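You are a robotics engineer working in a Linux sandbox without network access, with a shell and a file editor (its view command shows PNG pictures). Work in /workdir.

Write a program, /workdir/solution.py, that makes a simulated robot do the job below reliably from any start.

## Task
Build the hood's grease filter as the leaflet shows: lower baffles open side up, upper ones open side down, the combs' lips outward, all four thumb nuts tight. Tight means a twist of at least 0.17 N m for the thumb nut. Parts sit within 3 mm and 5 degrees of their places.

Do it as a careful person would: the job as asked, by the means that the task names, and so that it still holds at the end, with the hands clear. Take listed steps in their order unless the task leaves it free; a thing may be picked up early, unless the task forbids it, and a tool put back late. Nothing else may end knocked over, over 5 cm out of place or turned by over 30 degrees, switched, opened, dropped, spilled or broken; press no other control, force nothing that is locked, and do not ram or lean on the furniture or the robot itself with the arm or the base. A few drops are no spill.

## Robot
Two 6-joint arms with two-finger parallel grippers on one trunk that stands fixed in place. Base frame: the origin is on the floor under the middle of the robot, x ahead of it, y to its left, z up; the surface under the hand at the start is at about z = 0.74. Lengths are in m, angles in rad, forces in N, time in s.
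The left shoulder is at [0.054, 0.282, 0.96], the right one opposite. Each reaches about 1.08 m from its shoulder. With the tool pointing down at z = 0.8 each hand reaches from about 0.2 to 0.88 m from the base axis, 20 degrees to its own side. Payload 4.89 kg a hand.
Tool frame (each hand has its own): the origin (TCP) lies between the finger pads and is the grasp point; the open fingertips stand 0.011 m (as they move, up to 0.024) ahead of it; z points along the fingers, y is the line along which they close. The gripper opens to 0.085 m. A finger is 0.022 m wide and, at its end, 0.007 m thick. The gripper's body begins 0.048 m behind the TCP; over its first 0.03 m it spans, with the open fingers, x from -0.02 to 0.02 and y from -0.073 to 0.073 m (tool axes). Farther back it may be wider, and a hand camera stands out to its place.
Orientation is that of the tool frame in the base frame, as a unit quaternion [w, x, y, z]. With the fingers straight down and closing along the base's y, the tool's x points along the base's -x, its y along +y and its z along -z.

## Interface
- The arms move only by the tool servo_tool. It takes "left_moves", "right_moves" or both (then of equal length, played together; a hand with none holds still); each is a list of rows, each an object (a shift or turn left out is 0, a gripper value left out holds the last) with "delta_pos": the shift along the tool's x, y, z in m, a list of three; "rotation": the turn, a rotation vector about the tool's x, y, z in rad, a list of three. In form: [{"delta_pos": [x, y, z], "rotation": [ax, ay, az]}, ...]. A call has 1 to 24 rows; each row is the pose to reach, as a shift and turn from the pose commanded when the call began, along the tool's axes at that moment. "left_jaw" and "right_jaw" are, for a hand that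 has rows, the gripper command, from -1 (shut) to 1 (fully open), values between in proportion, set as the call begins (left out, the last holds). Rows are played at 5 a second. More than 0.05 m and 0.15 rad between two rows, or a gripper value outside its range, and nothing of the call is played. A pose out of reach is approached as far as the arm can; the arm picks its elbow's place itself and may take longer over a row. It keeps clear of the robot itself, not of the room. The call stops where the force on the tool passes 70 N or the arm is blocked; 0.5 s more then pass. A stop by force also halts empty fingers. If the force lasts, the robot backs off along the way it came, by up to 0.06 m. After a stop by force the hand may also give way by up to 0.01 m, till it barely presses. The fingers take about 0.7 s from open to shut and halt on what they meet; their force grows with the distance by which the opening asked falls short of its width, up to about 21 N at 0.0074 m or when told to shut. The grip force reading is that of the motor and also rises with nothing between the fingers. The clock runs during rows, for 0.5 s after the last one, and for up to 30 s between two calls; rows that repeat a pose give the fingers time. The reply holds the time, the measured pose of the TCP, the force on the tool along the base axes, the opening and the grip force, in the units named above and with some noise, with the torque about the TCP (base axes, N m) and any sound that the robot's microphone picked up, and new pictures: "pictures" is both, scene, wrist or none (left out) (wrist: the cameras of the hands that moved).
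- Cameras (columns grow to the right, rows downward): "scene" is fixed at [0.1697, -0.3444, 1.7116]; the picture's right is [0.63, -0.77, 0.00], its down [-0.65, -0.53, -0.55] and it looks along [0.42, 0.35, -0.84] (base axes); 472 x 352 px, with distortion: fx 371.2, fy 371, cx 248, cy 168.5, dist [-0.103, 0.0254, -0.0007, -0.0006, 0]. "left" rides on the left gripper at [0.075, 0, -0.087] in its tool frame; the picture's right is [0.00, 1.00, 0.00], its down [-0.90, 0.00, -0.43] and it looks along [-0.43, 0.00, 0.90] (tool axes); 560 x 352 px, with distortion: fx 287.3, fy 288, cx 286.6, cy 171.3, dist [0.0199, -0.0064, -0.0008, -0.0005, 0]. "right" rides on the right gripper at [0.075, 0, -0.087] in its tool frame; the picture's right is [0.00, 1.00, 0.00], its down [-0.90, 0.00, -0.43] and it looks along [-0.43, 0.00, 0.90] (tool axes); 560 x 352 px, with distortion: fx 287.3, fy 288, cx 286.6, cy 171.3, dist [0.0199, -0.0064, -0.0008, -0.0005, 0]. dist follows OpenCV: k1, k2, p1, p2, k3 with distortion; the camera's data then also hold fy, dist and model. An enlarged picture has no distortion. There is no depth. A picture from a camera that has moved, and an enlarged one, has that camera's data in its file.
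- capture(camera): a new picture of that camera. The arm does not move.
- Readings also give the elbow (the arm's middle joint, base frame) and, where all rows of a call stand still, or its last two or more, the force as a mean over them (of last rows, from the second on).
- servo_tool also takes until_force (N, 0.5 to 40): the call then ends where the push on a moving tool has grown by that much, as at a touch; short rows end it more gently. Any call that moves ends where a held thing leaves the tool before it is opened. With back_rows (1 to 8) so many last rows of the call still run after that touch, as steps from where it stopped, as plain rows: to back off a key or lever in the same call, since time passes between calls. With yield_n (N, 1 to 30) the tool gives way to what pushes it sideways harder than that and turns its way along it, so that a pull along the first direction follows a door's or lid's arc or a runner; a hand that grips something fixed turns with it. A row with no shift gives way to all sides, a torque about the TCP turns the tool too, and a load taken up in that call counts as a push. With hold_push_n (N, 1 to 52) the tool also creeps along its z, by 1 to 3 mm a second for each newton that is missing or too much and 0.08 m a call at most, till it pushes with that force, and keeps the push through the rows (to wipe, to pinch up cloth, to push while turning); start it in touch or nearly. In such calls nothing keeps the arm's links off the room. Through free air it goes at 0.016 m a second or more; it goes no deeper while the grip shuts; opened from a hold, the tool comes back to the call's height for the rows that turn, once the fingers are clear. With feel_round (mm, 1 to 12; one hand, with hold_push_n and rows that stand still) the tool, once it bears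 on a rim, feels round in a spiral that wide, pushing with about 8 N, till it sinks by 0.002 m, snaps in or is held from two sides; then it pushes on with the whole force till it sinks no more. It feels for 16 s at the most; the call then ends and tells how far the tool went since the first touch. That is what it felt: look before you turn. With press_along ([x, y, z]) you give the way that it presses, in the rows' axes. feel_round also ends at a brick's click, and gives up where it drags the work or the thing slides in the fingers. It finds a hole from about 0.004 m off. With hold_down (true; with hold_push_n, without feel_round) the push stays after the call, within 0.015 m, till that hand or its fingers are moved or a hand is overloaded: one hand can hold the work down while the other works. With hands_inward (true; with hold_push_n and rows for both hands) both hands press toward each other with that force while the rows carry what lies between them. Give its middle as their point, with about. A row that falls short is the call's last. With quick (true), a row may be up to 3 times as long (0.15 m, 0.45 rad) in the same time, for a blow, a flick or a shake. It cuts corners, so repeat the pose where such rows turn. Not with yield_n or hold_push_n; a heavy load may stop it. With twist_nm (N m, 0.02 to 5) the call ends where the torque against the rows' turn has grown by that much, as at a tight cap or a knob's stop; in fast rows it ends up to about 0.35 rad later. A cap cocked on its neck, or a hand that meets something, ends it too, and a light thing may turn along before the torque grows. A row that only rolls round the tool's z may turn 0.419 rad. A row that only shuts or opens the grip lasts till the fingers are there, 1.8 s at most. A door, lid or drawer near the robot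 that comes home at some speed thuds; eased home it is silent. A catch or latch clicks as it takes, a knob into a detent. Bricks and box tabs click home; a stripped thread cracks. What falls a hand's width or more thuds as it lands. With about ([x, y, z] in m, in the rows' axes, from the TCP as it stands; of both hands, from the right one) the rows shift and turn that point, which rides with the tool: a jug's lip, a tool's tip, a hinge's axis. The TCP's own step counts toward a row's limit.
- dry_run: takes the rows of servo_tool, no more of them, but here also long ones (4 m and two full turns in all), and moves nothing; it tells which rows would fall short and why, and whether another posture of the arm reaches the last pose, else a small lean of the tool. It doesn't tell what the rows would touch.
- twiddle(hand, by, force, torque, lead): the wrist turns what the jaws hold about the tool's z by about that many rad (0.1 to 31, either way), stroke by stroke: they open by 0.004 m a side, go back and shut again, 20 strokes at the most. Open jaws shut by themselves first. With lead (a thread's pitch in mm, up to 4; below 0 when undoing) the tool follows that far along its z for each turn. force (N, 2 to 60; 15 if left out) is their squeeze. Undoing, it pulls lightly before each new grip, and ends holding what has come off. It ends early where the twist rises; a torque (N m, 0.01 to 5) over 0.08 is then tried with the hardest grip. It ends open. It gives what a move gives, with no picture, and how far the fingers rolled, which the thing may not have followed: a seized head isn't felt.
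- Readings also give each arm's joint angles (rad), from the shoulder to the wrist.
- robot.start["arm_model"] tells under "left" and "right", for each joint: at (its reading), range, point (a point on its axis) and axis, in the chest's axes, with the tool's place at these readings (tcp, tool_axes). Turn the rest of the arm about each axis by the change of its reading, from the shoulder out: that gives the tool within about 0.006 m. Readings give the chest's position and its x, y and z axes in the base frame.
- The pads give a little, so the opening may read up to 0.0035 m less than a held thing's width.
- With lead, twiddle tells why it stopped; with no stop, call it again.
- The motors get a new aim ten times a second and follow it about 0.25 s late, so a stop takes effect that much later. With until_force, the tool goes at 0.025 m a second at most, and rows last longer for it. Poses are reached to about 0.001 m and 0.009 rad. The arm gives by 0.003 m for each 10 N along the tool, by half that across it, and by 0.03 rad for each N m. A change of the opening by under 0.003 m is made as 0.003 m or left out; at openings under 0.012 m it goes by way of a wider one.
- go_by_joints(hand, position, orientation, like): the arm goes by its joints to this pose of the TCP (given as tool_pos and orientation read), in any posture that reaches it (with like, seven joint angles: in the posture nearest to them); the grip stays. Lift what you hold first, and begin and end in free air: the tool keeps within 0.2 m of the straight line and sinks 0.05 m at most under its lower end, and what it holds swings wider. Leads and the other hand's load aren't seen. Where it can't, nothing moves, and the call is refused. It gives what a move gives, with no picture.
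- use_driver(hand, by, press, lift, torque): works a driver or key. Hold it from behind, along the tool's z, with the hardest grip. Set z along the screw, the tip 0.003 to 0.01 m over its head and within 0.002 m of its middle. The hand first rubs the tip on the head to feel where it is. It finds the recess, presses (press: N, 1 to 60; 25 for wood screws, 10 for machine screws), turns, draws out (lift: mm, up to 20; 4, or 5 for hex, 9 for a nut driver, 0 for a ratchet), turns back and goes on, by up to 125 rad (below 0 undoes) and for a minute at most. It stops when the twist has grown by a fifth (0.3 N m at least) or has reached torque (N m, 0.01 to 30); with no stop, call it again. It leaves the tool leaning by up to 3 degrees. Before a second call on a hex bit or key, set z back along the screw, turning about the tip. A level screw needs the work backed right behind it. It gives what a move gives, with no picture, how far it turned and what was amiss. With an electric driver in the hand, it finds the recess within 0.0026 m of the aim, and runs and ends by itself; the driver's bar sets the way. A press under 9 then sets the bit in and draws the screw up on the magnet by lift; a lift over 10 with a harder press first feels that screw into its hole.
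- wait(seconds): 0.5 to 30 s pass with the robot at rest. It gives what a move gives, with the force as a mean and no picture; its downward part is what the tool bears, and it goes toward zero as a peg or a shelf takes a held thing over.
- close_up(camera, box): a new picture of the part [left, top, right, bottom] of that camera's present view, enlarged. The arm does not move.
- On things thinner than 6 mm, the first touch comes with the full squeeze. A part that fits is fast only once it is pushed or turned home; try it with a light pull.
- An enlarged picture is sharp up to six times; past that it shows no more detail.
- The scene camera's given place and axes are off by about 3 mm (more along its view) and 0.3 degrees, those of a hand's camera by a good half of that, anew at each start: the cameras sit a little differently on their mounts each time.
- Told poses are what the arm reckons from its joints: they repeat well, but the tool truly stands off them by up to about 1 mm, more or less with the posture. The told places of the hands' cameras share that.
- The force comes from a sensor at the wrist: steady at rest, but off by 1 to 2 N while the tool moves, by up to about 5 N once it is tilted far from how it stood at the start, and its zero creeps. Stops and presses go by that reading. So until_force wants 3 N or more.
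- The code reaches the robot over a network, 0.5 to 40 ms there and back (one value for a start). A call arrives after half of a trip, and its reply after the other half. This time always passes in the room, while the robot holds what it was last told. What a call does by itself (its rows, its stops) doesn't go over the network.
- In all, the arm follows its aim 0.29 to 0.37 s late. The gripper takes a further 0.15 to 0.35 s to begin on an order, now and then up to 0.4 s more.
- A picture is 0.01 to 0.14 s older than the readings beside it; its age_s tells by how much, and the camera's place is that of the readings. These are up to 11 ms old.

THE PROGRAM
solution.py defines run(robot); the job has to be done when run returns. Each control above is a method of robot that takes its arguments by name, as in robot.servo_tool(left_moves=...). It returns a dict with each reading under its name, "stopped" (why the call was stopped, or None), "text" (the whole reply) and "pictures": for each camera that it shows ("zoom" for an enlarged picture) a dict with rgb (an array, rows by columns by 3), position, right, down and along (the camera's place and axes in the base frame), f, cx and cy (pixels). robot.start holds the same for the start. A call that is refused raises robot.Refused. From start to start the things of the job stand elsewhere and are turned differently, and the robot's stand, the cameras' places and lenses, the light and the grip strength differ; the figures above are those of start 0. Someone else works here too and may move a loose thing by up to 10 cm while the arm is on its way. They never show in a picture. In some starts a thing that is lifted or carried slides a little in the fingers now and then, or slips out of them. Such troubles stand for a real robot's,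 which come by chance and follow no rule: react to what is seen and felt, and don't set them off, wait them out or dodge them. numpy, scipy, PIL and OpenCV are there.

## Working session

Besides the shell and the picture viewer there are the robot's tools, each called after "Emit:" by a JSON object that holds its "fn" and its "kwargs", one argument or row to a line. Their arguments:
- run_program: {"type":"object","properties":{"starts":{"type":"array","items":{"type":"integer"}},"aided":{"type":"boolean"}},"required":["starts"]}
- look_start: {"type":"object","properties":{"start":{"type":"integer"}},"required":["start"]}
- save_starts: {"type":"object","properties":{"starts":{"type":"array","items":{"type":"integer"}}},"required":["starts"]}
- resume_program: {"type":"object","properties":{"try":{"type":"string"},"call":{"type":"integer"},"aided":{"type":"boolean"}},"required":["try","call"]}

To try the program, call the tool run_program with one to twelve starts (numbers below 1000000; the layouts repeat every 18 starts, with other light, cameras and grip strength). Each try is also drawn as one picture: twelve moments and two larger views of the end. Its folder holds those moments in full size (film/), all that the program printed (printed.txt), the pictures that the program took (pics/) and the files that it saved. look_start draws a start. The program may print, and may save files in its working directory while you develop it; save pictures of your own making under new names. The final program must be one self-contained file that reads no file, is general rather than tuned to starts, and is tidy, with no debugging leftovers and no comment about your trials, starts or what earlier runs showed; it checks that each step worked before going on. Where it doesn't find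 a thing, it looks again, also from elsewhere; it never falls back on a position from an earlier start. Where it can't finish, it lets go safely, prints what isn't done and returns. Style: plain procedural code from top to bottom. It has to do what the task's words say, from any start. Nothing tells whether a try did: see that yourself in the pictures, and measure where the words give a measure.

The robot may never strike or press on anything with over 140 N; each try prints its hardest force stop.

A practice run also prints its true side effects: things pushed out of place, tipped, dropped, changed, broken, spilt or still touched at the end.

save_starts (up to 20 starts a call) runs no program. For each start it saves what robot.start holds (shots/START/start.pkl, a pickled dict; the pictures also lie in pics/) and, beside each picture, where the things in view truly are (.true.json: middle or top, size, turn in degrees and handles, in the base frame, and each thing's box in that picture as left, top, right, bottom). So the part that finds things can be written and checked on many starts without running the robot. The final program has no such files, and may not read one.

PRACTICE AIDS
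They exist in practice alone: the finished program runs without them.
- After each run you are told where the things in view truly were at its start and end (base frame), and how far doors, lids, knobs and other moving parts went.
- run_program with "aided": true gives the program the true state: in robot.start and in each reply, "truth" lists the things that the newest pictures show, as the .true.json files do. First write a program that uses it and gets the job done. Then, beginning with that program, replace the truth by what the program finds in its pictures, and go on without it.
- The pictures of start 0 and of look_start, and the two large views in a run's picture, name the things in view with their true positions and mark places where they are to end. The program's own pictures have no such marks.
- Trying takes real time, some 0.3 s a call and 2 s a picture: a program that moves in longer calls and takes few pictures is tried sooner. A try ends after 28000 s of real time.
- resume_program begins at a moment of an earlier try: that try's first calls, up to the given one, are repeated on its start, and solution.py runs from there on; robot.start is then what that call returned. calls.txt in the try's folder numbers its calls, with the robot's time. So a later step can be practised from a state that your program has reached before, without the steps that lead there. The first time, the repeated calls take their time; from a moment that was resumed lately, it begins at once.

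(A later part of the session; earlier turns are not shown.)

Emit:
{"fn": "run_program", "kwargs": {
  "starts": [1,15,4,6,7,8,9,11],
  "aided": true
}}

```text
start 1: the program crashed; ended at 28 s after 25 calls; force stops 0; side effects: none; picture: runs/009_start1/film.png
truly, at the start (base frame, m): grease filter frame middle [0.604, 0.033, 0.771], turned -92.0 degrees; baffle middle [0.505, 0.548, 0.748], turned 103.0 degrees; baffle middle [0.615, 0.406, 0.756], turned -90.0 degrees; baffle middle [0.541, 0.342, 0.756], turned 95.0 degrees; baffle middle [0.601, 0.281, 0.756], turned 83.0 degrees; baffle middle [0.615, 0.226, 0.756], turned -90.0 degrees; baffle middle [0.615, -0.217, 0.756], turned 90.0 degrees; baffle middle [0.615, -0.279, 0.756], turned 90.0 degrees; baffle middle [0.615, -0.341, 0.756], turned 90.0 degrees; baffle middle [0.615, -0.403, 0.756], turned 90.0 degrees; spacer comb middle [0.748, 0.346, 0.766], turned 90.0 degrees; clamp rail middle [0.757, 0.031, 0.76], turned -90.0 degrees; filter handle middle [0.615, -0.462, 0.767], turned 0.0 degrees; spacer comb middle [0.81, 0.346, 0.766], turned -90.0 degrees; clamp rail middle [0.813, 0.031, 0.76], turned -90.0 degrees; filter handle middle [0.615, -0.516, 0.767], turned 0.0 degrees
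truly, at the end (base frame, m): grease filter frame middle [0.604, 0.033, 0.771], turned -92.0 degrees; baffle middle [0.505, 0.548, 0.748], turned 103.0 degrees; baffle middle [0.615, 0.406, 0.756], turned -90.0 degrees; baffle middle [0.541, 0.342, 0.756], turned 95.0 degrees; baffle middle [0.601, 0.281, 0.756], turned 83.0 degrees; baffle middle [0.615, 0.226, 0.756], turned -90.0 degrees; baffle middle [0.615, -0.217, 0.756], turned 90.0 degrees; baffle middle [0.615, -0.279, 0.756], turned 90.0 degrees; baffle middle [0.615, -0.341, 0.756], turned 90.0 degrees; baffle middle [0.615, -0.403, 0.756], turned 90.0 degrees; spacer comb middle [0.748, 0.346, 0.766], turned 90.0 degrees; clamp rail middle [0.757, 0.031, 0.76], turned -90.0 degrees; filter handle middle [0.615, -0.462, 0.767], turned 0.0 degrees; spacer comb middle [0.81, 0.346, 0.766], turned -90.0 degrees; clamp rail middle [0.813, 0.031, 0.76], turned -90.0 degrees; filter handle middle [0.615, -0.516, 0.767], turned 0.0 degrees
Traceback (most recent call last):
  File "solution.py", line 414, in run
    print([(t['centre'],t['tilt'],t['yaw'],t['foot_top_z']) for t in T], T[0]['size'])
                                                                         ~^^^
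IndexError: list index out of range

start 15: the program crashed; ended at 28 s after 25 calls; force stops 0; side effects: none; picture: runs/009_start15/film.png
truly, at the start (base frame, m): grease filter frame middle [0.557, 0.142, 0.771], turned 164.0 degrees; baffle middle [0.572, 0.636, 0.753], turned 28.0 degrees; baffle middle [0.546, 0.521, 0.756], turned -89.0 degrees; baffle middle [0.615, 0.446, 0.756], turned -90.0 degrees; baffle middle [0.615, 0.386, 0.756], turned -90.0 degrees; baffle middle [0.615, 0.326, 0.756], turned -90.0 degrees; baffle middle [0.614, -0.122, 0.756], turned 87.0 degrees; baffle middle [0.611, -0.184, 0.756], turned 87.0 degrees; baffle middle [0.608, -0.245, 0.756], turned 87.0 degrees; baffle middle [0.605, -0.307, 0.756], turned 87.0 degrees; spacer comb middle [0.748, 0.446, 0.766], turned 90.0 degrees; clamp rail middle [0.757, 0.131, 0.76], turned -90.0 degrees; filter handle middle [0.603, -0.366, 0.767], turned -3.0 degrees; spacer comb middle [0.81, 0.446, 0.766], turned -90.0 degrees; clamp rail middle [0.813, 0.131, 0.76], turned -90.0 degrees; filter handle middle [0.6, -0.42, 0.767], turned -3.0 degrees
truly, at the end (base frame, m): grease filter frame middle [0.557, 0.142, 0.771], turned 164.0 degrees; baffle middle [0.572, 0.636, 0.753], turned 28.0 degrees; baffle middle [0.546, 0.521, 0.756], turned -89.0 degrees; baffle middle [0.615, 0.446, 0.756], turned -90.0 degrees; baffle middle [0.615, 0.386, 0.756], turned -90.0 degrees; baffle middle [0.615, 0.326, 0.756], turned -90.0 degrees; baffle middle [0.614, -0.122, 0.756], turned 87.0 degrees; baffle middle [0.611, -0.184, 0.756], turned 87.0 degrees; baffle middle [0.608, -0.245, 0.756], turned 87.0 degrees; baffle middle [0.605, -0.307, 0.756],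 turned 87.0 degrees; spacer comb middle [0.748, 0.446, 0.766], turned 90.0 degrees; clamp rail middle [0.757, 0.131, 0.76], turned -90.0 degrees; spacer comb middle [0.81, 0.446, 0.766], turned -90.0 degrees; clamp rail middle [0.813, 0.131, 0.76], turned -90.0 degrees; thumb nut middle [0.537, -0.056, 0.756], turned 177.0 degrees; thumb nut middle [0.576, -0.075, 0.756], turned 172.0 degrees
Traceback (most recent call last):
  File "solution.py", line 414, in run
    print([(t['centre'],t['tilt'],t['yaw'],t['foot_top_z']) for t in T], T[0]['size'])
                                                                         ~^^^
IndexError: list index out of range

start 4: the program crashed; ended at 27 s after 25 calls; force stops 0; side effects: none; picture: runs/009_start4/film.png
truly, at the start (base frame, m): grease filter frame middle [0.66, 0.08, 0.771], turned -90.0 degrees; baffle middle [0.662, 0.603, 0.748], turned -106.0 degrees; baffle middle [0.649, 0.491, 0.756], turned -65.0 degrees; baffle middle [0.629, 0.391, 0.756], turned 89.0 degrees; baffle middle [0.665, 0.336, 0.756], turned -90.0 degrees; baffle middle [0.665, 0.276, 0.756], turned -90.0 degrees; baffle middle [0.649, -0.167, 0.756], turned 93.0 degrees; baffle middle [0.652, -0.229, 0.756], turned 93.0 degrees; baffle middle [0.655, -0.291, 0.756], turned 93.0 degrees; baffle middle [0.658, -0.353, 0.756], turned 93.0 degrees; spacer comb middle [0.798, 0.396, 0.766], turned 90.0 degrees; clamp rail middle [0.807, 0.081, 0.76], turned -90.0 degrees; filter handle middle [0.661, -0.412, 0.767], turned 3.0 degrees; spacer comb middle [0.86, 0.396, 0.766], turned -90.0 degrees; clamp rail middle [0.863, 0.081, 0.76], turned -90.0 degrees; filter handle middle [0.663, -0.465, 0.767], turned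 3.0 degrees
truly, at the end (base frame, m): grease filter frame middle [0.66, 0.08, 0.771], turned -90.0 degrees; baffle middle [0.662, 0.603, 0.748], turned -106.0 degrees; baffle middle [0.649, 0.491, 0.756], turned -65.0 degrees; baffle middle [0.629, 0.391, 0.756], turned 89.0 degrees; baffle middle [0.665, 0.336, 0.756], turned -90.0 degrees; baffle middle [0.665, 0.276, 0.756], turned -90.0 degrees; baffle middle [0.649, -0.167, 0.756], turned 93.0 degrees; baffle middle [0.652, -0.229, 0.756], turned 93.0 degrees; baffle middle [0.655, -0.291, 0.756], turned 93.0 degrees; baffle middle [0.658, -0.353, 0.756], turned 93.0 degrees; spacer comb middle [0.798, 0.396, 0.766], turned 90.0 degrees; clamp rail middle [0.807, 0.081, 0.76], turned -90.0 degrees; filter handle middle [0.661, -0.412, 0.767], turned 3.0 degrees; spacer comb middle [0.86, 0.396, 0.766], turned -90.0 degrees; clamp rail middle [0.863, 0.081, 0.76], turned -90.0 degrees; filter handle middle [0.663, -0.465, 0.767], turned 3.0 degrees
Traceback (most recent call last):
  File "solution.py", line 414, in run
    print([(t['centre'],t['tilt'],t['yaw'],t['foot_top_z']) for t in T], T[0]['size'])
                                                                         ~^^^
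IndexError: list index out of range

start 6: the program crashed; ended at 29 s after 25 calls; force stops 0; side effects: none; picture: runs/009_start6/film.png
truly, at the start (base frame, m): grease filter frame middle [0.531, 0.143, 0.771], turned -89.0 degrees; baffle middle [0.473, 0.657, 0.748], turned -72.0 degrees; baffle middle [0.565, 0.506, 0.756], turned -90.0 degrees; baffle middle [0.565, 0.446, 0.756], turned -90.0 degrees; baffle middle [0.565, 0.386, 0.756], turned -90.0 degrees; baffle middle [0.565, 0.326, 0.756], turned -90.0 degrees; baffle middle [0.565, -0.117, 0.756], turned 90.0 degrees; baffle middle [0.565, -0.179, 0.756], turned 90.0 degrees; baffle middle [0.565, -0.241, 0.756], turned 90.0 degrees; baffle middle [0.565, -0.303, 0.756], turned 90.0 degrees; spacer comb middle [0.698, 0.446, 0.766], turned 90.0 degrees; clamp rail middle [0.707, 0.131, 0.76], turned -90.0 degrees; filter handle middle [0.508, -0.372, 0.767], turned 176.0 degrees; spacer comb middle [0.76, 0.446, 0.766], turned -90.0 degrees; clamp rail middle [0.763, 0.131, 0.76], turned -90.0 degrees; filter handle middle [0.565, -0.416, 0.767], turned 0.0 degrees
truly, at the end (base frame, m): grease filter frame middle [0.531, 0.143, 0.771], turned -89.0 degrees; baffle middle [0.473, 0.657, 0.748], turned -72.0 degrees; baffle middle [0.565, 0.506, 0.756], turned -90.0 degrees; baffle middle [0.565, 0.446, 0.756], turned -90.0 degrees; baffle middle [0.565, 0.386, 0.756], turned -90.0 degrees; baffle middle [0.565, 0.326, 0.756], turned -90.0 degrees; baffle middle [0.565, -0.117, 0.756], turned 90.0 degrees; baffle middle [0.565, -0.179, 0.756], turned 90.0 degrees; baffle middle [0.565, -0.241, 0.756], turned 90.0 degrees; baffle middle [0.565, -0.303, 0.756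], turned 90.0 degrees; spacer comb middle [0.698, 0.446, 0.766], turned 90.0 degrees; clamp rail middle [0.707, 0.131, 0.76], turned -90.0 degrees; spacer comb middle [0.76, 0.446, 0.766], turned -90.0 degrees; clamp rail middle [0.763, 0.131, 0.76], turned -90.0 degrees; thumb nut middle [0.478, -0.073, 0.756], turned -39.0 degrees; thumb nut middle [0.538, -0.055, 0.756], turned 180.0 degrees
Traceback (most recent call last):
  File "solution.py", line 414, in run
    print([(t['centre'],t['tilt'],t['yaw'],t['foot_top_z']) for t in T], T[0]['size'])
                                                                         ~^^^
IndexError: list index out of range

start 7: the program crashed; ended at 28 s after 25 calls; force stops 0; side effects: none; picture: runs/009_start7/film.png
truly, at the start (base frame, m): grease filter frame middle [0.492, 0.054, 0.771], turned -3.0 degrees; baffle middle [0.539, 0.529, 0.756], turned 99.0 degrees; baffle middle [0.565, 0.456, 0.756], turned -90.0 degrees; baffle middle [0.565, 0.396, 0.756], turned -90.0 degrees; baffle middle [0.565, 0.336, 0.756], turned -90.0 degrees; baffle middle [0.565, 0.276, 0.756], turned -90.0 degrees; baffle middle [0.545, -0.164, 0.756], turned 90.0 degrees; baffle middle [0.545, -0.226, 0.756], turned 90.0 degrees; baffle middle [0.545, -0.288, 0.756], turned 90.0 degrees; baffle middle [0.545, -0.35, 0.756], turned 90.0 degrees; spacer comb middle [0.698, 0.396, 0.766], turned 90.0 degrees; clamp rail middle [0.707, 0.081, 0.76], turned -90.0 degrees; filter handle middle [0.545, -0.409, 0.767], turned 0.0 degrees; spacer comb middle [0.76, 0.396, 0.766], turned -90.0 degrees; clamp rail middle [0.763, 0.081, 0.76], turned -90.0 degrees; filter handle middle [0.545, -0.463, 0.767],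 turned 0.0 degrees
truly, at the end (base frame, m): grease filter frame middle [0.492, 0.054, 0.771], turned -3.0 degrees; baffle middle [0.539, 0.529, 0.756], turned 99.0 degrees; baffle middle [0.565, 0.456, 0.756], turned -90.0 degrees; baffle middle [0.565, 0.396, 0.756], turned -90.0 degrees; baffle middle [0.565, 0.336, 0.756], turned -90.0 degrees; baffle middle [0.565, 0.276, 0.756], turned -90.0 degrees; baffle middle [0.545, -0.164, 0.756], turned 90.0 degrees; baffle middle [0.545, -0.226, 0.756], turned 90.0 degrees; baffle middle [0.545, -0.288, 0.756], turned 90.0 degrees; baffle middle [0.545, -0.35, 0.756], turned 90.0 degrees; spacer comb middle [0.698, 0.396, 0.766], turned 90.0 degrees; clamp rail middle [0.707, 0.081, 0.76], turned -90.0 degrees; filter handle middle [0.545, -0.409, 0.767], turned 0.0 degrees; spacer comb middle [0.76, 0.396, 0.766], turned -90.0 degrees; clamp rail middle [0.763, 0.081, 0.76], turned -90.0 degrees; filter handle middle [0.545, -0.463, 0.767], turned 0.0 degrees
Traceback (most recent call last):
  File "solution.py", line 414, in run
    print([(t['centre'],t['tilt'],t['yaw'],t['foot_top_z']) for t in T], T[0]['size'])
                                                                         ~^^^
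IndexError: list index out of range

start 8: the program crashed; ended at 27 s after 25 calls; force stops 0; side effects: none; picture: runs/009_start8/film.png
truly, at the start (base frame, m): grease filter frame middle [0.536, 0.142, 0.771], turned -88.0 degrees; baffle middle [0.507, 0.522, 0.756], turned 102.0 degrees; baffle middle [0.567, 0.655, 0.748], turned 65.0 degrees; baffle middle [0.565, 0.446, 0.756], turned -90.0 degrees; baffle middle [0.565, 0.386, 0.756], turned -90.0 degrees; baffle middle [0.565, 0.326, 0.756], turned -90.0 degrees; baffle middle [0.565, -0.117, 0.756], turned 90.0 degrees; baffle middle [0.565, -0.179, 0.756], turned 90.0 degrees; baffle middle [0.565, -0.241, 0.756], turned 90.0 degrees; baffle middle [0.565, -0.303, 0.756], turned 90.0 degrees; spacer comb middle [0.698, 0.446, 0.766], turned 90.0 degrees; clamp rail middle [0.707, 0.131, 0.76], turned -90.0 degrees; filter handle middle [0.565, -0.362, 0.767], turned 0.0 degrees; spacer comb middle [0.76, 0.446, 0.766], turned -90.0 degrees; clamp rail middle [0.763, 0.131, 0.76], turned -90.0 degrees; filter handle middle [0.48, -0.433, 0.767], turned 10.0 degrees
truly, at the end (base frame, m): grease filter frame middle [0.536, 0.142, 0.771], turned -88.0 degrees; baffle middle [0.565, 0.446, 0.756], turned -90.0 degrees; baffle middle [0.565, 0.386, 0.756], turned -90.0 degrees; baffle middle [0.565, 0.326, 0.756], turned -90.0 degrees; baffle middle [0.565, -0.117, 0.756], turned 90.0 degrees; baffle middle [0.565, -0.179, 0.756], turned 90.0 degrees; baffle middle [0.565, -0.241, 0.756], turned 90.0 degrees; baffle middle [0.565, -0.303, 0.756], turned 90.0 degrees; spacer comb middle [0.698, 0.446, 0.766], turned 90.0 degrees; clamp rail middle [0.707, 0.131, 0.76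], turned -90.0 degrees; filter handle middle [0.565, -0.362, 0.767], turned 0.0 degrees; spacer comb middle [0.76, 0.446, 0.766], turned -90.0 degrees; clamp rail middle [0.763, 0.131, 0.76], turned -90.0 degrees; filter handle middle [0.48, -0.433, 0.767], turned 10.0 degrees; thumb nut middle [0.489, -0.073, 0.756], turned -85.0 degrees; thumb nut middle [0.538, -0.055, 0.756], turned 180.0 degrees
Traceback (most recent call last):
  File "solution.py", line 414, in run
    print([(t['centre'],t['tilt'],t['yaw'],t['foot_top_z']) for t in T], T[0]['size'])
                                                                         ~^^^
IndexError: list index out of range

start 9: the program crashed; ended at 28 s after 25 calls; force stops 0; side effects: none; picture: runs/009_start9/film.png
truly, at the start (base frame, m): grease filter frame middle [0.584, 0.143, 0.771], turned -90.0 degrees; baffle middle [0.655, 0.662, 0.748], turned -58.0 degrees; baffle middle [0.665, 0.506, 0.756], turned -90.0 degrees; baffle middle [0.665, 0.446, 0.756], turned -90.0 degrees; baffle middle [0.665, 0.386, 0.756], turned -90.0 degrees; baffle middle [0.665, 0.326, 0.756], turned -90.0 degrees; baffle middle [0.656, -0.112, 0.756], turned 90.0 degrees; baffle middle [0.656, -0.174, 0.756], turned 90.0 degrees; baffle middle [0.656, -0.236, 0.756], turned 90.0 degrees; baffle middle [0.656, -0.298, 0.756], turned 90.0 degrees; spacer comb middle [0.798, 0.446, 0.766], turned 90.0 degrees; clamp rail middle [0.807, 0.131, 0.76], turned -90.0 degrees; filter handle middle [0.656, -0.357, 0.767], turned 0.0 degrees; spacer comb middle [0.86, 0.446, 0.766], turned -90.0 degrees; clamp rail middle [0.863, 0.131, 0.76], turned -90.0 degrees; filter handle middle [0.608, -0.42,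 0.767], turned -1.0 degrees
truly, at the end (base frame, m): grease filter frame middle [0.584, 0.143, 0.771], turned -90.0 degrees; baffle middle [0.655, 0.662, 0.748], turned -58.0 degrees; baffle middle [0.665, 0.506, 0.756], turned -90.0 degrees; baffle middle [0.665, 0.446, 0.756], turned -90.0 degrees; baffle middle [0.665, 0.386, 0.756], turned -90.0 degrees; baffle middle [0.665, 0.326, 0.756], turned -90.0 degrees; baffle middle [0.656, -0.112, 0.756], turned 90.0 degrees; baffle middle [0.656, -0.174, 0.756], turned 90.0 degrees; baffle middle [0.656, -0.236, 0.756], turned 90.0 degrees; baffle middle [0.656, -0.298, 0.756], turned 90.0 degrees; spacer comb middle [0.798, 0.446, 0.766], turned 90.0 degrees; clamp rail middle [0.807, 0.131, 0.76], turned -90.0 degrees; filter handle middle [0.656, -0.357, 0.767], turned 0.0 degrees; spacer comb middle [0.86, 0.446, 0.766], turned -90.0 degrees; clamp rail middle [0.863, 0.131, 0.76], turned -90.0 degrees; thumb nut middle [0.577, -0.05, 0.756], turned -180.0 degrees
Traceback (most recent call last):
  File "solution.py", line 414, in run
    print([(t['centre'],t['tilt'],t['yaw'],t['foot_top_z']) for t in T], T[0]['size'])
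                                                                         ~^^^
IndexError: list index out of range

start 11: the program crashed; ended at 28 s after 25 calls; force stops 0; side effects: none; picture: runs/009_start11/film.png
truly, at the start (base frame, m): grease filter frame middle [0.689, 0.154, 0.771], turned -87.0 degrees; baffle middle [0.626, 0.576, 0.756], turned 103.0 degrees; baffle middle [0.702, 0.518, 0.756], turned -89.0 degrees; baffle middle [0.703, 0.458, 0.756], turned -89.0 degrees; baffle middle [0.704, 0.398, 0.756], turned -89.0 degrees; baffle middle [0.705, 0.338, 0.756], turned -89.0 degrees; baffle middle [0.7, -0.119, 0.756], turned 88.0 degrees; baffle middle [0.698, -0.181, 0.756], turned 88.0 degrees; baffle middle [0.695, -0.243, 0.756], turned 88.0 degrees; baffle middle [0.692, -0.305, 0.756], turned 88.0 degrees; spacer comb middle [0.847, 0.494, 0.766], turned 96.0 degrees; clamp rail middle [0.857, 0.131, 0.76], turned -90.0 degrees; filter handle middle [0.647, -0.36, 0.767], turned -7.0 degrees; spacer comb middle [0.898, 0.461, 0.766], turned -89.0 degrees; clamp rail middle [0.913, 0.131, 0.76], turned -90.0 degrees; filter handle middle [0.649, -0.43, 0.767], turned 178.0 degrees
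truly, at the end (base frame, m): grease filter frame middle [0.689, 0.154, 0.771], turned -87.0 degrees; baffle middle [0.626, 0.576, 0.756], turned 103.0 degrees; baffle middle [0.702, 0.518, 0.756], turned -89.0 degrees; baffle middle [0.703, 0.458, 0.756], turned -89.0 degrees; baffle middle [0.704, 0.398, 0.756], turned -89.0 degrees; baffle middle [0.705, 0.338, 0.756], turned -89.0 degrees; baffle middle [0.7, -0.119, 0.756], turned 88.0 degrees; baffle middle [0.698, -0.181, 0.756], turned 88.0 degrees; baffle middle [0.695, -0.243, 0.756], turned 88.0 degrees; baffle middle [0.692, -0.305, 0.756], turned 88.0 degrees; spacer comb middle [0.847, 0.494, 0.766], turned 96.0 degrees; clamp rail middle [0.857, 0.131, 0.76], turned -90.0 degrees; filter handle middle [0.647, -0.36, 0.767], turned -7.0 degrees; spacer comb middle [0.898, 0.461, 0.766], turned -89.0 degrees; clamp rail middle [0.913, 0.131, 0.76], turned -90.0 degrees; filter handle middle [0.649, -0.43, 0.767], turned 178.0 degrees
Traceback (most recent call last):
  File "solution.py", line 414, in run
    print([(t['centre'],t['tilt'],t['yaw'],t['foot_top_z']) for t in T], T[0]['size'])
                                                                         ~^^^
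IndexError: list index out of range
```

```bash
cd /workdir && ls -la && ls src runs && cat src/a_shapes.py
```

```text
total 124
drwxr-xr-x  7 agent agent  4096 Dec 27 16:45 .
drwxr-xr-x 22 root  root   4096 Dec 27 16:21 ..
-rw-r--r--  1 agent agent  1252 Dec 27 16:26 devlib.py
-rw-r--r--  1 agent agent  3544 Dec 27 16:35 dims.py
-rw-r--r--  1 agent agent  2867 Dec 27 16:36 dims2.py
-rw-r--r--  1 agent agent   572 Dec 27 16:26 ex1.py
-rw-r--r--  1 agent agent  1505 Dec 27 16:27 ex2.py
-rw-r--r--  1 agent agent  2184 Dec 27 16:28 ex3.py
-rw-r--r--  1 agent agent  1676 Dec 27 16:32 ex4.py
-rw-r--r--  1 agent agent  1590 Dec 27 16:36 ex5.py
-rw-r--r--  1 agent agent  2256 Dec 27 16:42 ex6.py
-rw-r--r--  1 agent agent  2775 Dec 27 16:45 ex7.py
-rw-r--r--  1 agent agent   902 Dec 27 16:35 frame0.pkl
-rw-r--r--  1 agent agent   660 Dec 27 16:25 lay.py
-rw-r--r--  1 agent agent  2146 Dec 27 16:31 meas.py
-rw-r--r--  1 agent agent   420 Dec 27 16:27 mont.py
drwxr-xr-x  2 agent agent  4096 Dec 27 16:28 pics
-rw-r--r--  1 agent agent   655 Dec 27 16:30 pm.py
drwxr-xr-x 31 agent agent  4096 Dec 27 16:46 runs
drwxr-xr-x 20 agent agent  4096 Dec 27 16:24 shots
-rw-r--r--  1 agent agent 19563 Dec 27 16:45 solution.py
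drwxr-xr-x  2 agent agent  4096 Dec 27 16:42 src
drwxr-xr-x  3 agent agent  4096 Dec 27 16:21 start0
-rw-r--r--  1 agent agent  1463 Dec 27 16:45 t_col.py
-rw-r--r--  1 agent agent  1849 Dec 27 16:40 t_spot.py
-rw-r--r--  1 agent agent  5456 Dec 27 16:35 vis0.py
runs:
002_start0
003_start0
004_start0
005_start0
006_start0
006_start14
006_start2
006_start3
007_start0
008_start0
008_start1
008_start10
008_start12
008_start13
008_start14
008_start15
008_start16
008_start17
008_start2
008_start3
008_start5
009_start1
009_start11
009_start15
009_start4
009_start6
009_start7
009_start8
009_start9

src:
a_shapes.py
b_vision.py
d_move.py
"""Build the grease filter: lower baffles, combs, upper baffles, rails, handles, thumb nuts.

Parts are spotted by colour in the hand cameras and then located by fitting their edges.
Poses are 4x4 matrices. A part's x runs along its length and its z up from its underside.
Shapes are written in mm; everything else is in m, rad and N.
"""
import cv2
import numpy as np
from numpy.linalg import inv, norm
from scipy.spatial import ConvexHull
from scipy.spatial.transform import Rotation

TABLE = 0.74
OTHER = {"left": "right", "right": "left"}


# ---------------------------------------------------------------- poses

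def rigid(rotation, position):
    pose = np.eye(4)
    pose[:3, :3], pose[:3, 3] = rotation, position
    return pose


def shift(x=0.0, y=0.0, z=0.0, roll=0.0, pitch=0.0, yaw=0.0):
    return rigid(Rotation.from_euler("xyz", [roll, pitch, yaw]).as_matrix(), [x, y, z])


def apply(pose, points):
    return np.asarray(points) @ pose[:3, :3].T + pose[:3, 3]


def as_vector(pose):
    return np.r_[pose[:3, 3], Rotation.from_matrix(pose[:3, :3]).as_rotvec()]


def as_pose(vector):
    return rigid(Rotation.from_rotvec(vector[3:]).as_matrix(), vector[:3])


def heading(pose):
    return np.arctan2(pose[1, 0], pose[0, 0])


def level(pose):
    return shift(*pose[:3, 3], yaw=heading(pose))


# The tool pointing down, with its camera on the -x side. Poses of a hand are given without it.
DOWN = shift(pitch=np.pi)
HALF_TURN = shift(yaw=np.pi)


def tip_depth(opening):
    """How far the fingertips stand ahead of the TCP; the fingers swing on parallel links."""
    return np.sqrt(0.0575 ** 2 - (opening / 2 - 0.0055) ** 2) - 0.033


# ---------------------------------------------------------------- shapes

def prism(outline, low, high, axis):
    return np.array([np.insert(np.array(outline, float), axis, end, axis=1) for end in (low, high)]) / 1000


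def box(x0, x1, y0, y1, z0, z1):
    return prism([(x0, y0), (x1, y0), (x1, y1), (x0, y1)], z0, z1, 2)


def tooth(x, y0, y1, foot, top):
    return prism([(x - 7, foot), (x + 7, foot), (x + 7, top - 4.5), (x + 4.3, top), (x - 4.3, top),
                  (x - 7, top - 4.5)], y0, y1, 1)


def mirrored(solids, axis):
    return solids + [solid * np.where(np.arange(3) == axis, -1, 1) for solid in solids]


def column(x, y, radius, low, high):
    turn = np.arange(6) * np.pi / 3
    return prism(np.c_[x + radius * np.cos(turn), y + radius * np.sin(turn)], low, high, 2)


def faces_of(solids):
    """Each convex solid as eight planes; a point is inside where it lies behind all of them."""
    faces = np.tile([0.0, 0.0, 0.0, -1.0], (len(solids), 8, 1))
    for planes, solid in zip(faces, solids):
        found = np.unique(ConvexHull(solid.reshape(-1, 3)).equations.round(6), axis=0)
        planes[:len(found)] = found
    return faces


def heights_over(faces, points):
    return points @ faces[..., :3].transpose(0, 2, 1) + faces[:, None, :, 3]


def shape_of(solids, rings=(), posts=()):
    """Points along the edges of the solids, round level rings, and up the outlines of round posts."""
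    points, ways = [np.zeros((0, 3))], [np.zeros((0, 3))]
    for low, high in solids:
        for i in range(len(low)):
            for a, b in ((low[i], low[i - 1]), (high[i], high[i - 1]), (low[i], high[i])):
                length = norm(b - a)
                count = int(length / (0.0019 if length < 0.04 else 0.005))
                points.append(a + np.outer((np.arange(count) + 0.5) / max(count, 1), b - a))
                ways.append(np.tile((b - a) / length, (count, 1)))
    points, ways = np.vstack(points), np.vstack(ways)
    faces = faces_of(list(solids) + [column(*post) for post in posts])
    across = np.cross(ways, [0.31, 0.53, 0.79])
    across /= norm(across, axis=1)[:, None]
    buried = np.zeros(len(points), int)
    for turn in np.arange(16) * np.pi / 8:
        near = points + 0.0002 * (np.cos(turn) * across + np.sin(turn) * np.cross(ways, across))
        buried += (heights_over(faces, near) < 0).all(2).any(0)
    true_edge = (buried != 8) & (buried != 16)
    rows = [np.c_[points, ways, np.zeros(len(points))][true_edge]]
    for x, y, radius, z in rings:
        turn = np.linspace(0, 2 * np.pi, 24 if radius < 6 else 45, endpoint=False)
        rows.append([((x + radius * np.cos(t)) / 1000, (y + radius * np.sin(t)) / 1000, z / 1000,
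                      -np.sin(t), np.cos(t), 0, 0) for t in turn])
    for x, y, radius, low, high in posts:
        rows.append([(x / 1000, y / 1000, z / 1000, 0, 0, 1, side * radius / 1000)
                     for z in np.arange(low + 1, high, 2) for side in (-1, 1)])
    rows = np.vstack(rows)
    return {"points": rows[:, :3], "ways": rows[:, 3:6], "bulge": rows[:, 6], "faces": faces}


STUDS = [(122, 78), (-122, -78), (122, -78), (-122, 78)]
FRAME_SIDE = ([box(-136, 136, 66.3, 89, 0, 2.5),
               prism([(89, 0), (92.5, 0), (92.5, 17.8), (90.7, 17.8), (89, 12.5)], -136, 136, 0)]
              + [tooth(x, 72, 89, 2.5, 11) for x in range(-115, 116, 46)]
              + mirrored([box(116, 133, 68, 89, 2.5, 18.5)], 0))
FRAME_END = [box(110, 133, -66.3, 66.3, 0, 2.5), box(133, 136, -89, 89, 0, 17)]
BAFFLE_WALLS = mirrored([box(-88, 88, 13.5, 15, 0, 16)], 1)
SHAPES = {
    "frame": shape_of(mirrored(FRAME_SIDE, 1) + mirrored(FRAME_END, 0),
                      [(x, y, 2.05, 61) for x, y in STUDS], [(x, y, 3, 18.5, 59) for x, y in STUDS]),
    "lower baffle": shape_of([box(-88, 88, -13.5, 13.5, 0, 1.5)] + BAFFLE_WALLS),
    "upper baffle": shape_of([box(-88, 88, -13.5, 13.5, 14.5, 16)] + BAFFLE_WALLS),
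    "comb": shape_of([box(-133, 133, -11, 11, 0, 4),
                      prism([(11, 0), (14.6, 0), (14.6, 14.8), (12.8, 14.8), (11, 9)], -133, 133, 0)]
                     + [tooth(x, -11, 11, 4, 12.2) for x in range(-92, 93, 46)]
                     + mirrored([box(107.3, 115, -11, 11, 4, 20), box(129.2, 133, -11, 11, 4, 20)], 0),
                     [(x, 0, 4, 4) for x in (-122, 122)]),
    "rail": shape_of([box(-134, 134, -11, 11, 0, 8)], [(x, 0, 4, 8) for x in (-122, 122)]),
    "handle": shape_of([box(-89, 89, -11, 11, 0, 3.8),
                        prism([(-7, 26), (7, 26), (7, 36.2), (5.2, 38), (-5.2, 38), (-7, 36.2)], -39.5, 39.5, 0)],
                       [(x, 0, 4, 3.8) for x in (-78, 78)], [(x, 0, 4, 3.8, 26) for x in (-28, 28)]),
    "nut": shape_of([], [(0, 0, 3.3, 16), (0, 0, 12.1, 16), (0, 0, 12.1, 0)], [(0, 0, 12.4, 0, 16)]),
}
```

```bash
cd /workdir && cat src/b_vision.py src/d_move.py
```

```text
# ---------------------------------------------------------------- pictures

def gripper_faces(opening):
    """A generous hull of the gripper in the tool's frame, for what it hides from its camera."""
    w, tip = opening * 500, tip_depth(opening) * 1000
    finger = [box(-13, 13, w - 0.5, w + 10, tip - 30, tip + 1.5), box(-15, 15, w - 1, w + 20, tip - 45, tip - 16),
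              box(-21, 21, w - 1, w + 36, -50, tip - 35)]
    return faces_of(mirrored(finger, 1) + [box(-22, 22, -75, 75, -80, -46)])


def view_of(picture, mount, hand_pose, opening):
    axes = Rotation.from_matrix(np.c_[picture["right"], picture["down"], picture["along"]]).as_matrix()
    told = rigid(axes, picture["position"])
    rgb = picture["rgb"].astype(np.float32)
    return {"told": told, "camera": told @ mount, "rgb": rgb, "dist": picture.get("dist"),
            "focal": np.array([picture["f"], picture.get("fy", picture["f"])]),
            "centre": np.array([picture["cx"], picture["cy"]]),
            "tone": cv2.GaussianBlur(np.sqrt(rgb * 255), (0, 0), 0.7), "fields": {},
            "hand": hand_pose, "gripper": gripper_faces(opening)}


def pixels(view, points):
    """Where points, given in the camera's frame, lie in the picture."""
    depth = np.maximum(points[..., 2], 0.001)
    x, y = points[..., 0] / depth, points[..., 1] / depth
    if view["dist"] is not None:
        k1, k2, p1, p2 = view["dist"][:4]
        r = np.minimum(x * x + y * y, 2.5)
        gain = 1 + k1 * r + k2 * r * r
        x, y = (x * gain + 2 * p1 * x * y + p2 * (r + 2 * x * x), y * gain + p1 * (r + 2 * y * y) + 2 * p2 * x * y)
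    return np.stack([x, y], -1) * view["focal"] + view["centre"]


def sample(image, where):
    where = where.astype(np.float32)
    return cv2.remap(image, where[..., 0], where[..., 1], cv2.INTER_LINEAR)


def hidden(faces, pose, points, eye, margin):
    """Which points the solids at this pose, grown by the margin, hide from the eye."""
    back = inv(pose)
    near = heights_over(faces, apply(back, points)) - margin
    far = heights_over(faces, apply(back, eye[None])) - margin
    with np.errstate(divide="ignore", invalid="ignore"):
        crossing = near / (near - far)
    enter = np.where((near > 0) & (far <= 0), crossing, 0).max(2)
    leave = np.where((near <= 0) & (far > 0), crossing, 1).min(2)
    return ((enter < leave) & ~((near > 0) & (far > 0)).any(2)).any(0)


def in_sight(view, points):
    uv = pixels(view, apply(inv(view["camera"]), points))
    inside = ((uv > 4) & (uv < np.array(view["rgb"].shape[1::-1]) - 5)).all(1)
    inside[inside] = ~hidden(view["gripper"], view["hand"] @ DOWN, points[inside], view["camera"][:3, 3], 0)
    return inside


# ---------------------------------------------------------------- spotting by colour

GRID = 0.002
# For each kind: its colour, the height at which that shows, and the half length and width of the patch.
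PATCHES = {
    "frame": ("grey", 0.010, 0.136, 0.0925),
    "lower baffle": ("metal", 0.013, 0.088, 0.015),
    "upper baffle": ("metal", 0.022, 0.088, 0.015),
    "comb": ("black", 0.027, 0.133, 0.013),
    "rail": ("metal", 0.023, 0.134, 0.011),
    "handle": ("red", 0.041, 0.040, 0.008),
    "nut": ("brass", 0.021, 0.012, 0.012),
}


def ramp(value, zero, one):
    return np.clip((value - zero) / (one - zero), 0, 1)


def colour_map(view, colour):
    """How much each pixel has this colour, judged against the wood of the bench in the same picture."""
    red, green, blue = np.moveaxis(np.log(cv2.GaussianBlur(view["rgb"], (0, 0), 0.8) + 12), 2, 0)
    warmth = red - blue
    wood = (warmth > 0.12) & (warmth < 0.9) & (green > np.log(90))
    wood_light = np.median(green[wood]) if wood.any() else np.log(170)
    grey = ramp(warmth, 0.26, 0.12)
    dark = ramp(green - wood_light, -0.5, -0.8)
    if colour == "grey":
        return grey
    if colour == "metal":
        return grey * (1 - dark)
    if colour == "black":
        return ramp(warmth, 0.45, 0.25) * dark
    if colour == "red":
        return ramp(red - green, 0.35, 0.6) * ramp(green - blue, 0.4, 0.2)
    return ramp(green - blue, 0.5, 0.75) * ramp(red - green, 0.55, 0.4)


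def plan_view(views, colour, height, middle, size):
    """The colour's map as seen from straight above, and how well each cell of it is seen."""
    steps = (np.arange(size) - (size - 1) / 2) * GRID
    cells = np.stack(np.broadcast_arrays(middle[0] + steps[None], middle[1] + steps[:, None], TABLE + height), -1)
    total, weights = np.zeros((2, size, size), np.float32)
    for view in views:
        coarse = cells[1::3, 1::3]
        seen = in_sight(view, coarse.reshape(-1, 3)).reshape(coarse.shape[:2]).astype(np.float32)
        seen = cv2.resize(cv2.erode(seen, np.ones((3, 3))), (size, size))
        ray = cells - view["camera"][:3, 3]
        weight = seen * (ray[..., 2] / norm(ray, axis=2)) ** 12
        total += weight * sample(colour_map(view, colour), pixels(view, apply(inv(view["camera"]), cells)))
        weights += weight
    return np.where(weights > 1e-6, total / (weights + 1e-9), 0.4).astype(np.float32), cells


def patch_mean(image, x, y, half_x, half_y):
    """At each cell, the image's mean over a rectangle whose middle lies at (x, y) from that cell."""
    mean = cv2.blur(image, (2 * round(half_x / GRID) + 1, 2 * round(half_y / GRID) + 1))
    return np.roll(mean, (-round(y / GRID), -round(x / GRID)), (0, 1))


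def patch_score(image, kind):
    _, _, length, width = PATCHES[kind]
    if kind == "frame":
        bands = [patch_mean(image, 0, s * (width - 0.012), length, 0.010) for s in (-1, 1)]
        bands += [patch_mean(image, s * (length - 0.012), 0, 0.010, width) for s in (-1, 1)]
    else:
        bands = [patch_mean(image, s * length * 2 / 3, 0, length / 3 - 0.001, width - 0.002) for s in (-1, 0, 1)]
    sides = [patch_mean(image, 0, s * (width + 0.005), length, 0.003) for s in (-1, 1)]
    ends = [patch_mean(image, s * (length + 0.007), 0, 0.005, width) for s in (-1, 1)]
    return (np.min(bands, 0) + np.mean(bands, 0)) / 2 - 0.4 * sum(sides) - 0.3 * sum(ends)


def spot(views, kind, middle, radius, count, taken=()):
    """Up to count rough poses of this kind near the middle, best first; the taken places are passed over."""
    colour, height, length, width = PATCHES[kind]
    size = 6 * int((radius + length + 0.03) / GRID / 3)
    image, cells = plan_view(views, colour, height, middle, size)
    best, best_turn = np.full((size, size), -1.0, np.float32), np.zeros((size, size))
    for degrees in range(0, 1 if kind == "nut" else 180, 3):
        turn = cv2.getRotationMatrix2D(((size - 1) / 2, (size - 1) / 2), degrees, 1)
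        score = patch_score(cv2.warpAffine(image, turn, (size, size)), kind).astype(np.float32)
        score = cv2.warpAffine(score, turn, (size, size), flags=cv2.INTER_LINEAR | cv2.WARP_INVERSE_MAP)
        best_turn[score > best] = np.radians(degrees)
        best = np.maximum(best, score)
    best[norm(cells[..., :2] - middle[:2], axis=2) > radius] = -1
    for pose, half_x, half_y in taken:
        best[(np.abs(apply(inv(level(pose)), cells)[..., :2]) < (half_x, half_y)).all(2)] = -1
    found = []
    while len(found) < count and best.max() > 0.25:
        cell = np.unravel_index(best.argmax(), best.shape)
        pose = shift(*cells[cell], yaw=best_turn[cell])
        found.append((float(best[cell]), pose))
        best[(np.abs(apply(inv(pose), cells)[..., :2]) < (length + 0.01, width + 0.01)).all(2)] = -1
    return found


# ---------------------------------------------------------------- moving

def noted(job, reply):
    job["now"].update(reply)
    return reply


def hand_pose(job, hand):
    w, x, y, z = job["now"][hand + "_orientation"]
    return rigid(Rotation.from_quat([x, y, z, w]).as_matrix(), job["now"][hand + "_tool_pos"]) @ DOWN


def opening(job, hand):
    return job["now"][hand + "_grip_width"]


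def play(job, hand, poses, gap=None, **options):
    """One call through these poses of the hand; returns why it stopped, if it did."""
    back = inv(hand_pose(job, hand) @ DOWN)
    steps = [as_vector(back @ pose @ DOWN).tolist() for pose in poses]
    options[hand + "_moves"] = [{"delta_pos": step[:3], "rotation": step[3:]} for step in steps]
    if gap is not None:
        options[hand + "_jaw"] = float(np.clip(gap / 0.0425 - 1, -1, 1))
    return noted(job, job["robot"].servo_tool(**options))["stopped"]


def line(start, end, step):
    """Poses from start to end. The wrist never turns through the backward heading, where its joint ends."""
    lean = inv(level(start)) @ start
    lean_change = as_vector(inv(lean) @ inv(level(end)) @ end)
    way, turn = end[:3, 3] - start[:3, 3], heading(end) - heading(start)
    count = max(1, int(np.ceil(max(norm(way) / step, (abs(turn) + norm(lean_change)) / 0.14))))
    return [shift(*(start[:3, 3] + part * way), yaw=heading(start) + part * turn) @ lean @ as_pose(part * lean_change)
            for part in np.arange(1, count + 1) / count]


def move(job, hand, *goals, step=0.04, gap=None, **options):
    """Move through the goals on straight lines and come to rest; returns why it stopped, if it did."""
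    poses = [hand_pose(job, hand)]
    for goal in goals:
        poses += line(poses[-1], goal, step)
    for first in range(1, len(poses), 21):
        rows = poses[first:first + 21]
        stopped = play(job, hand, rows + rows[-1:], gap, **options)
        if stopped:
            return stopped
    return None


def settle_at(job, hand, goal):
    """Work off the arm's small stopping error."""
    for _ in range(4):
        error = as_vector(inv(hand_pose(job, hand)) @ goal)
        if norm(error[:2]) < 0.0003 and abs(error[2]) < 0.0007 and norm(error[3:]) < 0.003:
            break
        move(job, hand, goal)


def take_view(job, hand, area=None):
    robot = job["robot"]
    reply = robot.close_up(camera=hand, box=[float(v) for v in area]) if area else robot.capture(camera=hand)
    picture = reply["pictures"]["zoom" if area else hand]
    return view_of(picture, job["mount"][hand], hand_pose(job, hand), opening(job, hand))


def camera_at(x, y, z, yaw=0.0, lean=0.0):
    """The pose of a hand that puts its camera here; lean tips the camera from the hand's way toward straight down."""
    return shift(x, y, z, pitch=lean, yaw=yaw) @ shift(0.075, 0, -0.087)
```

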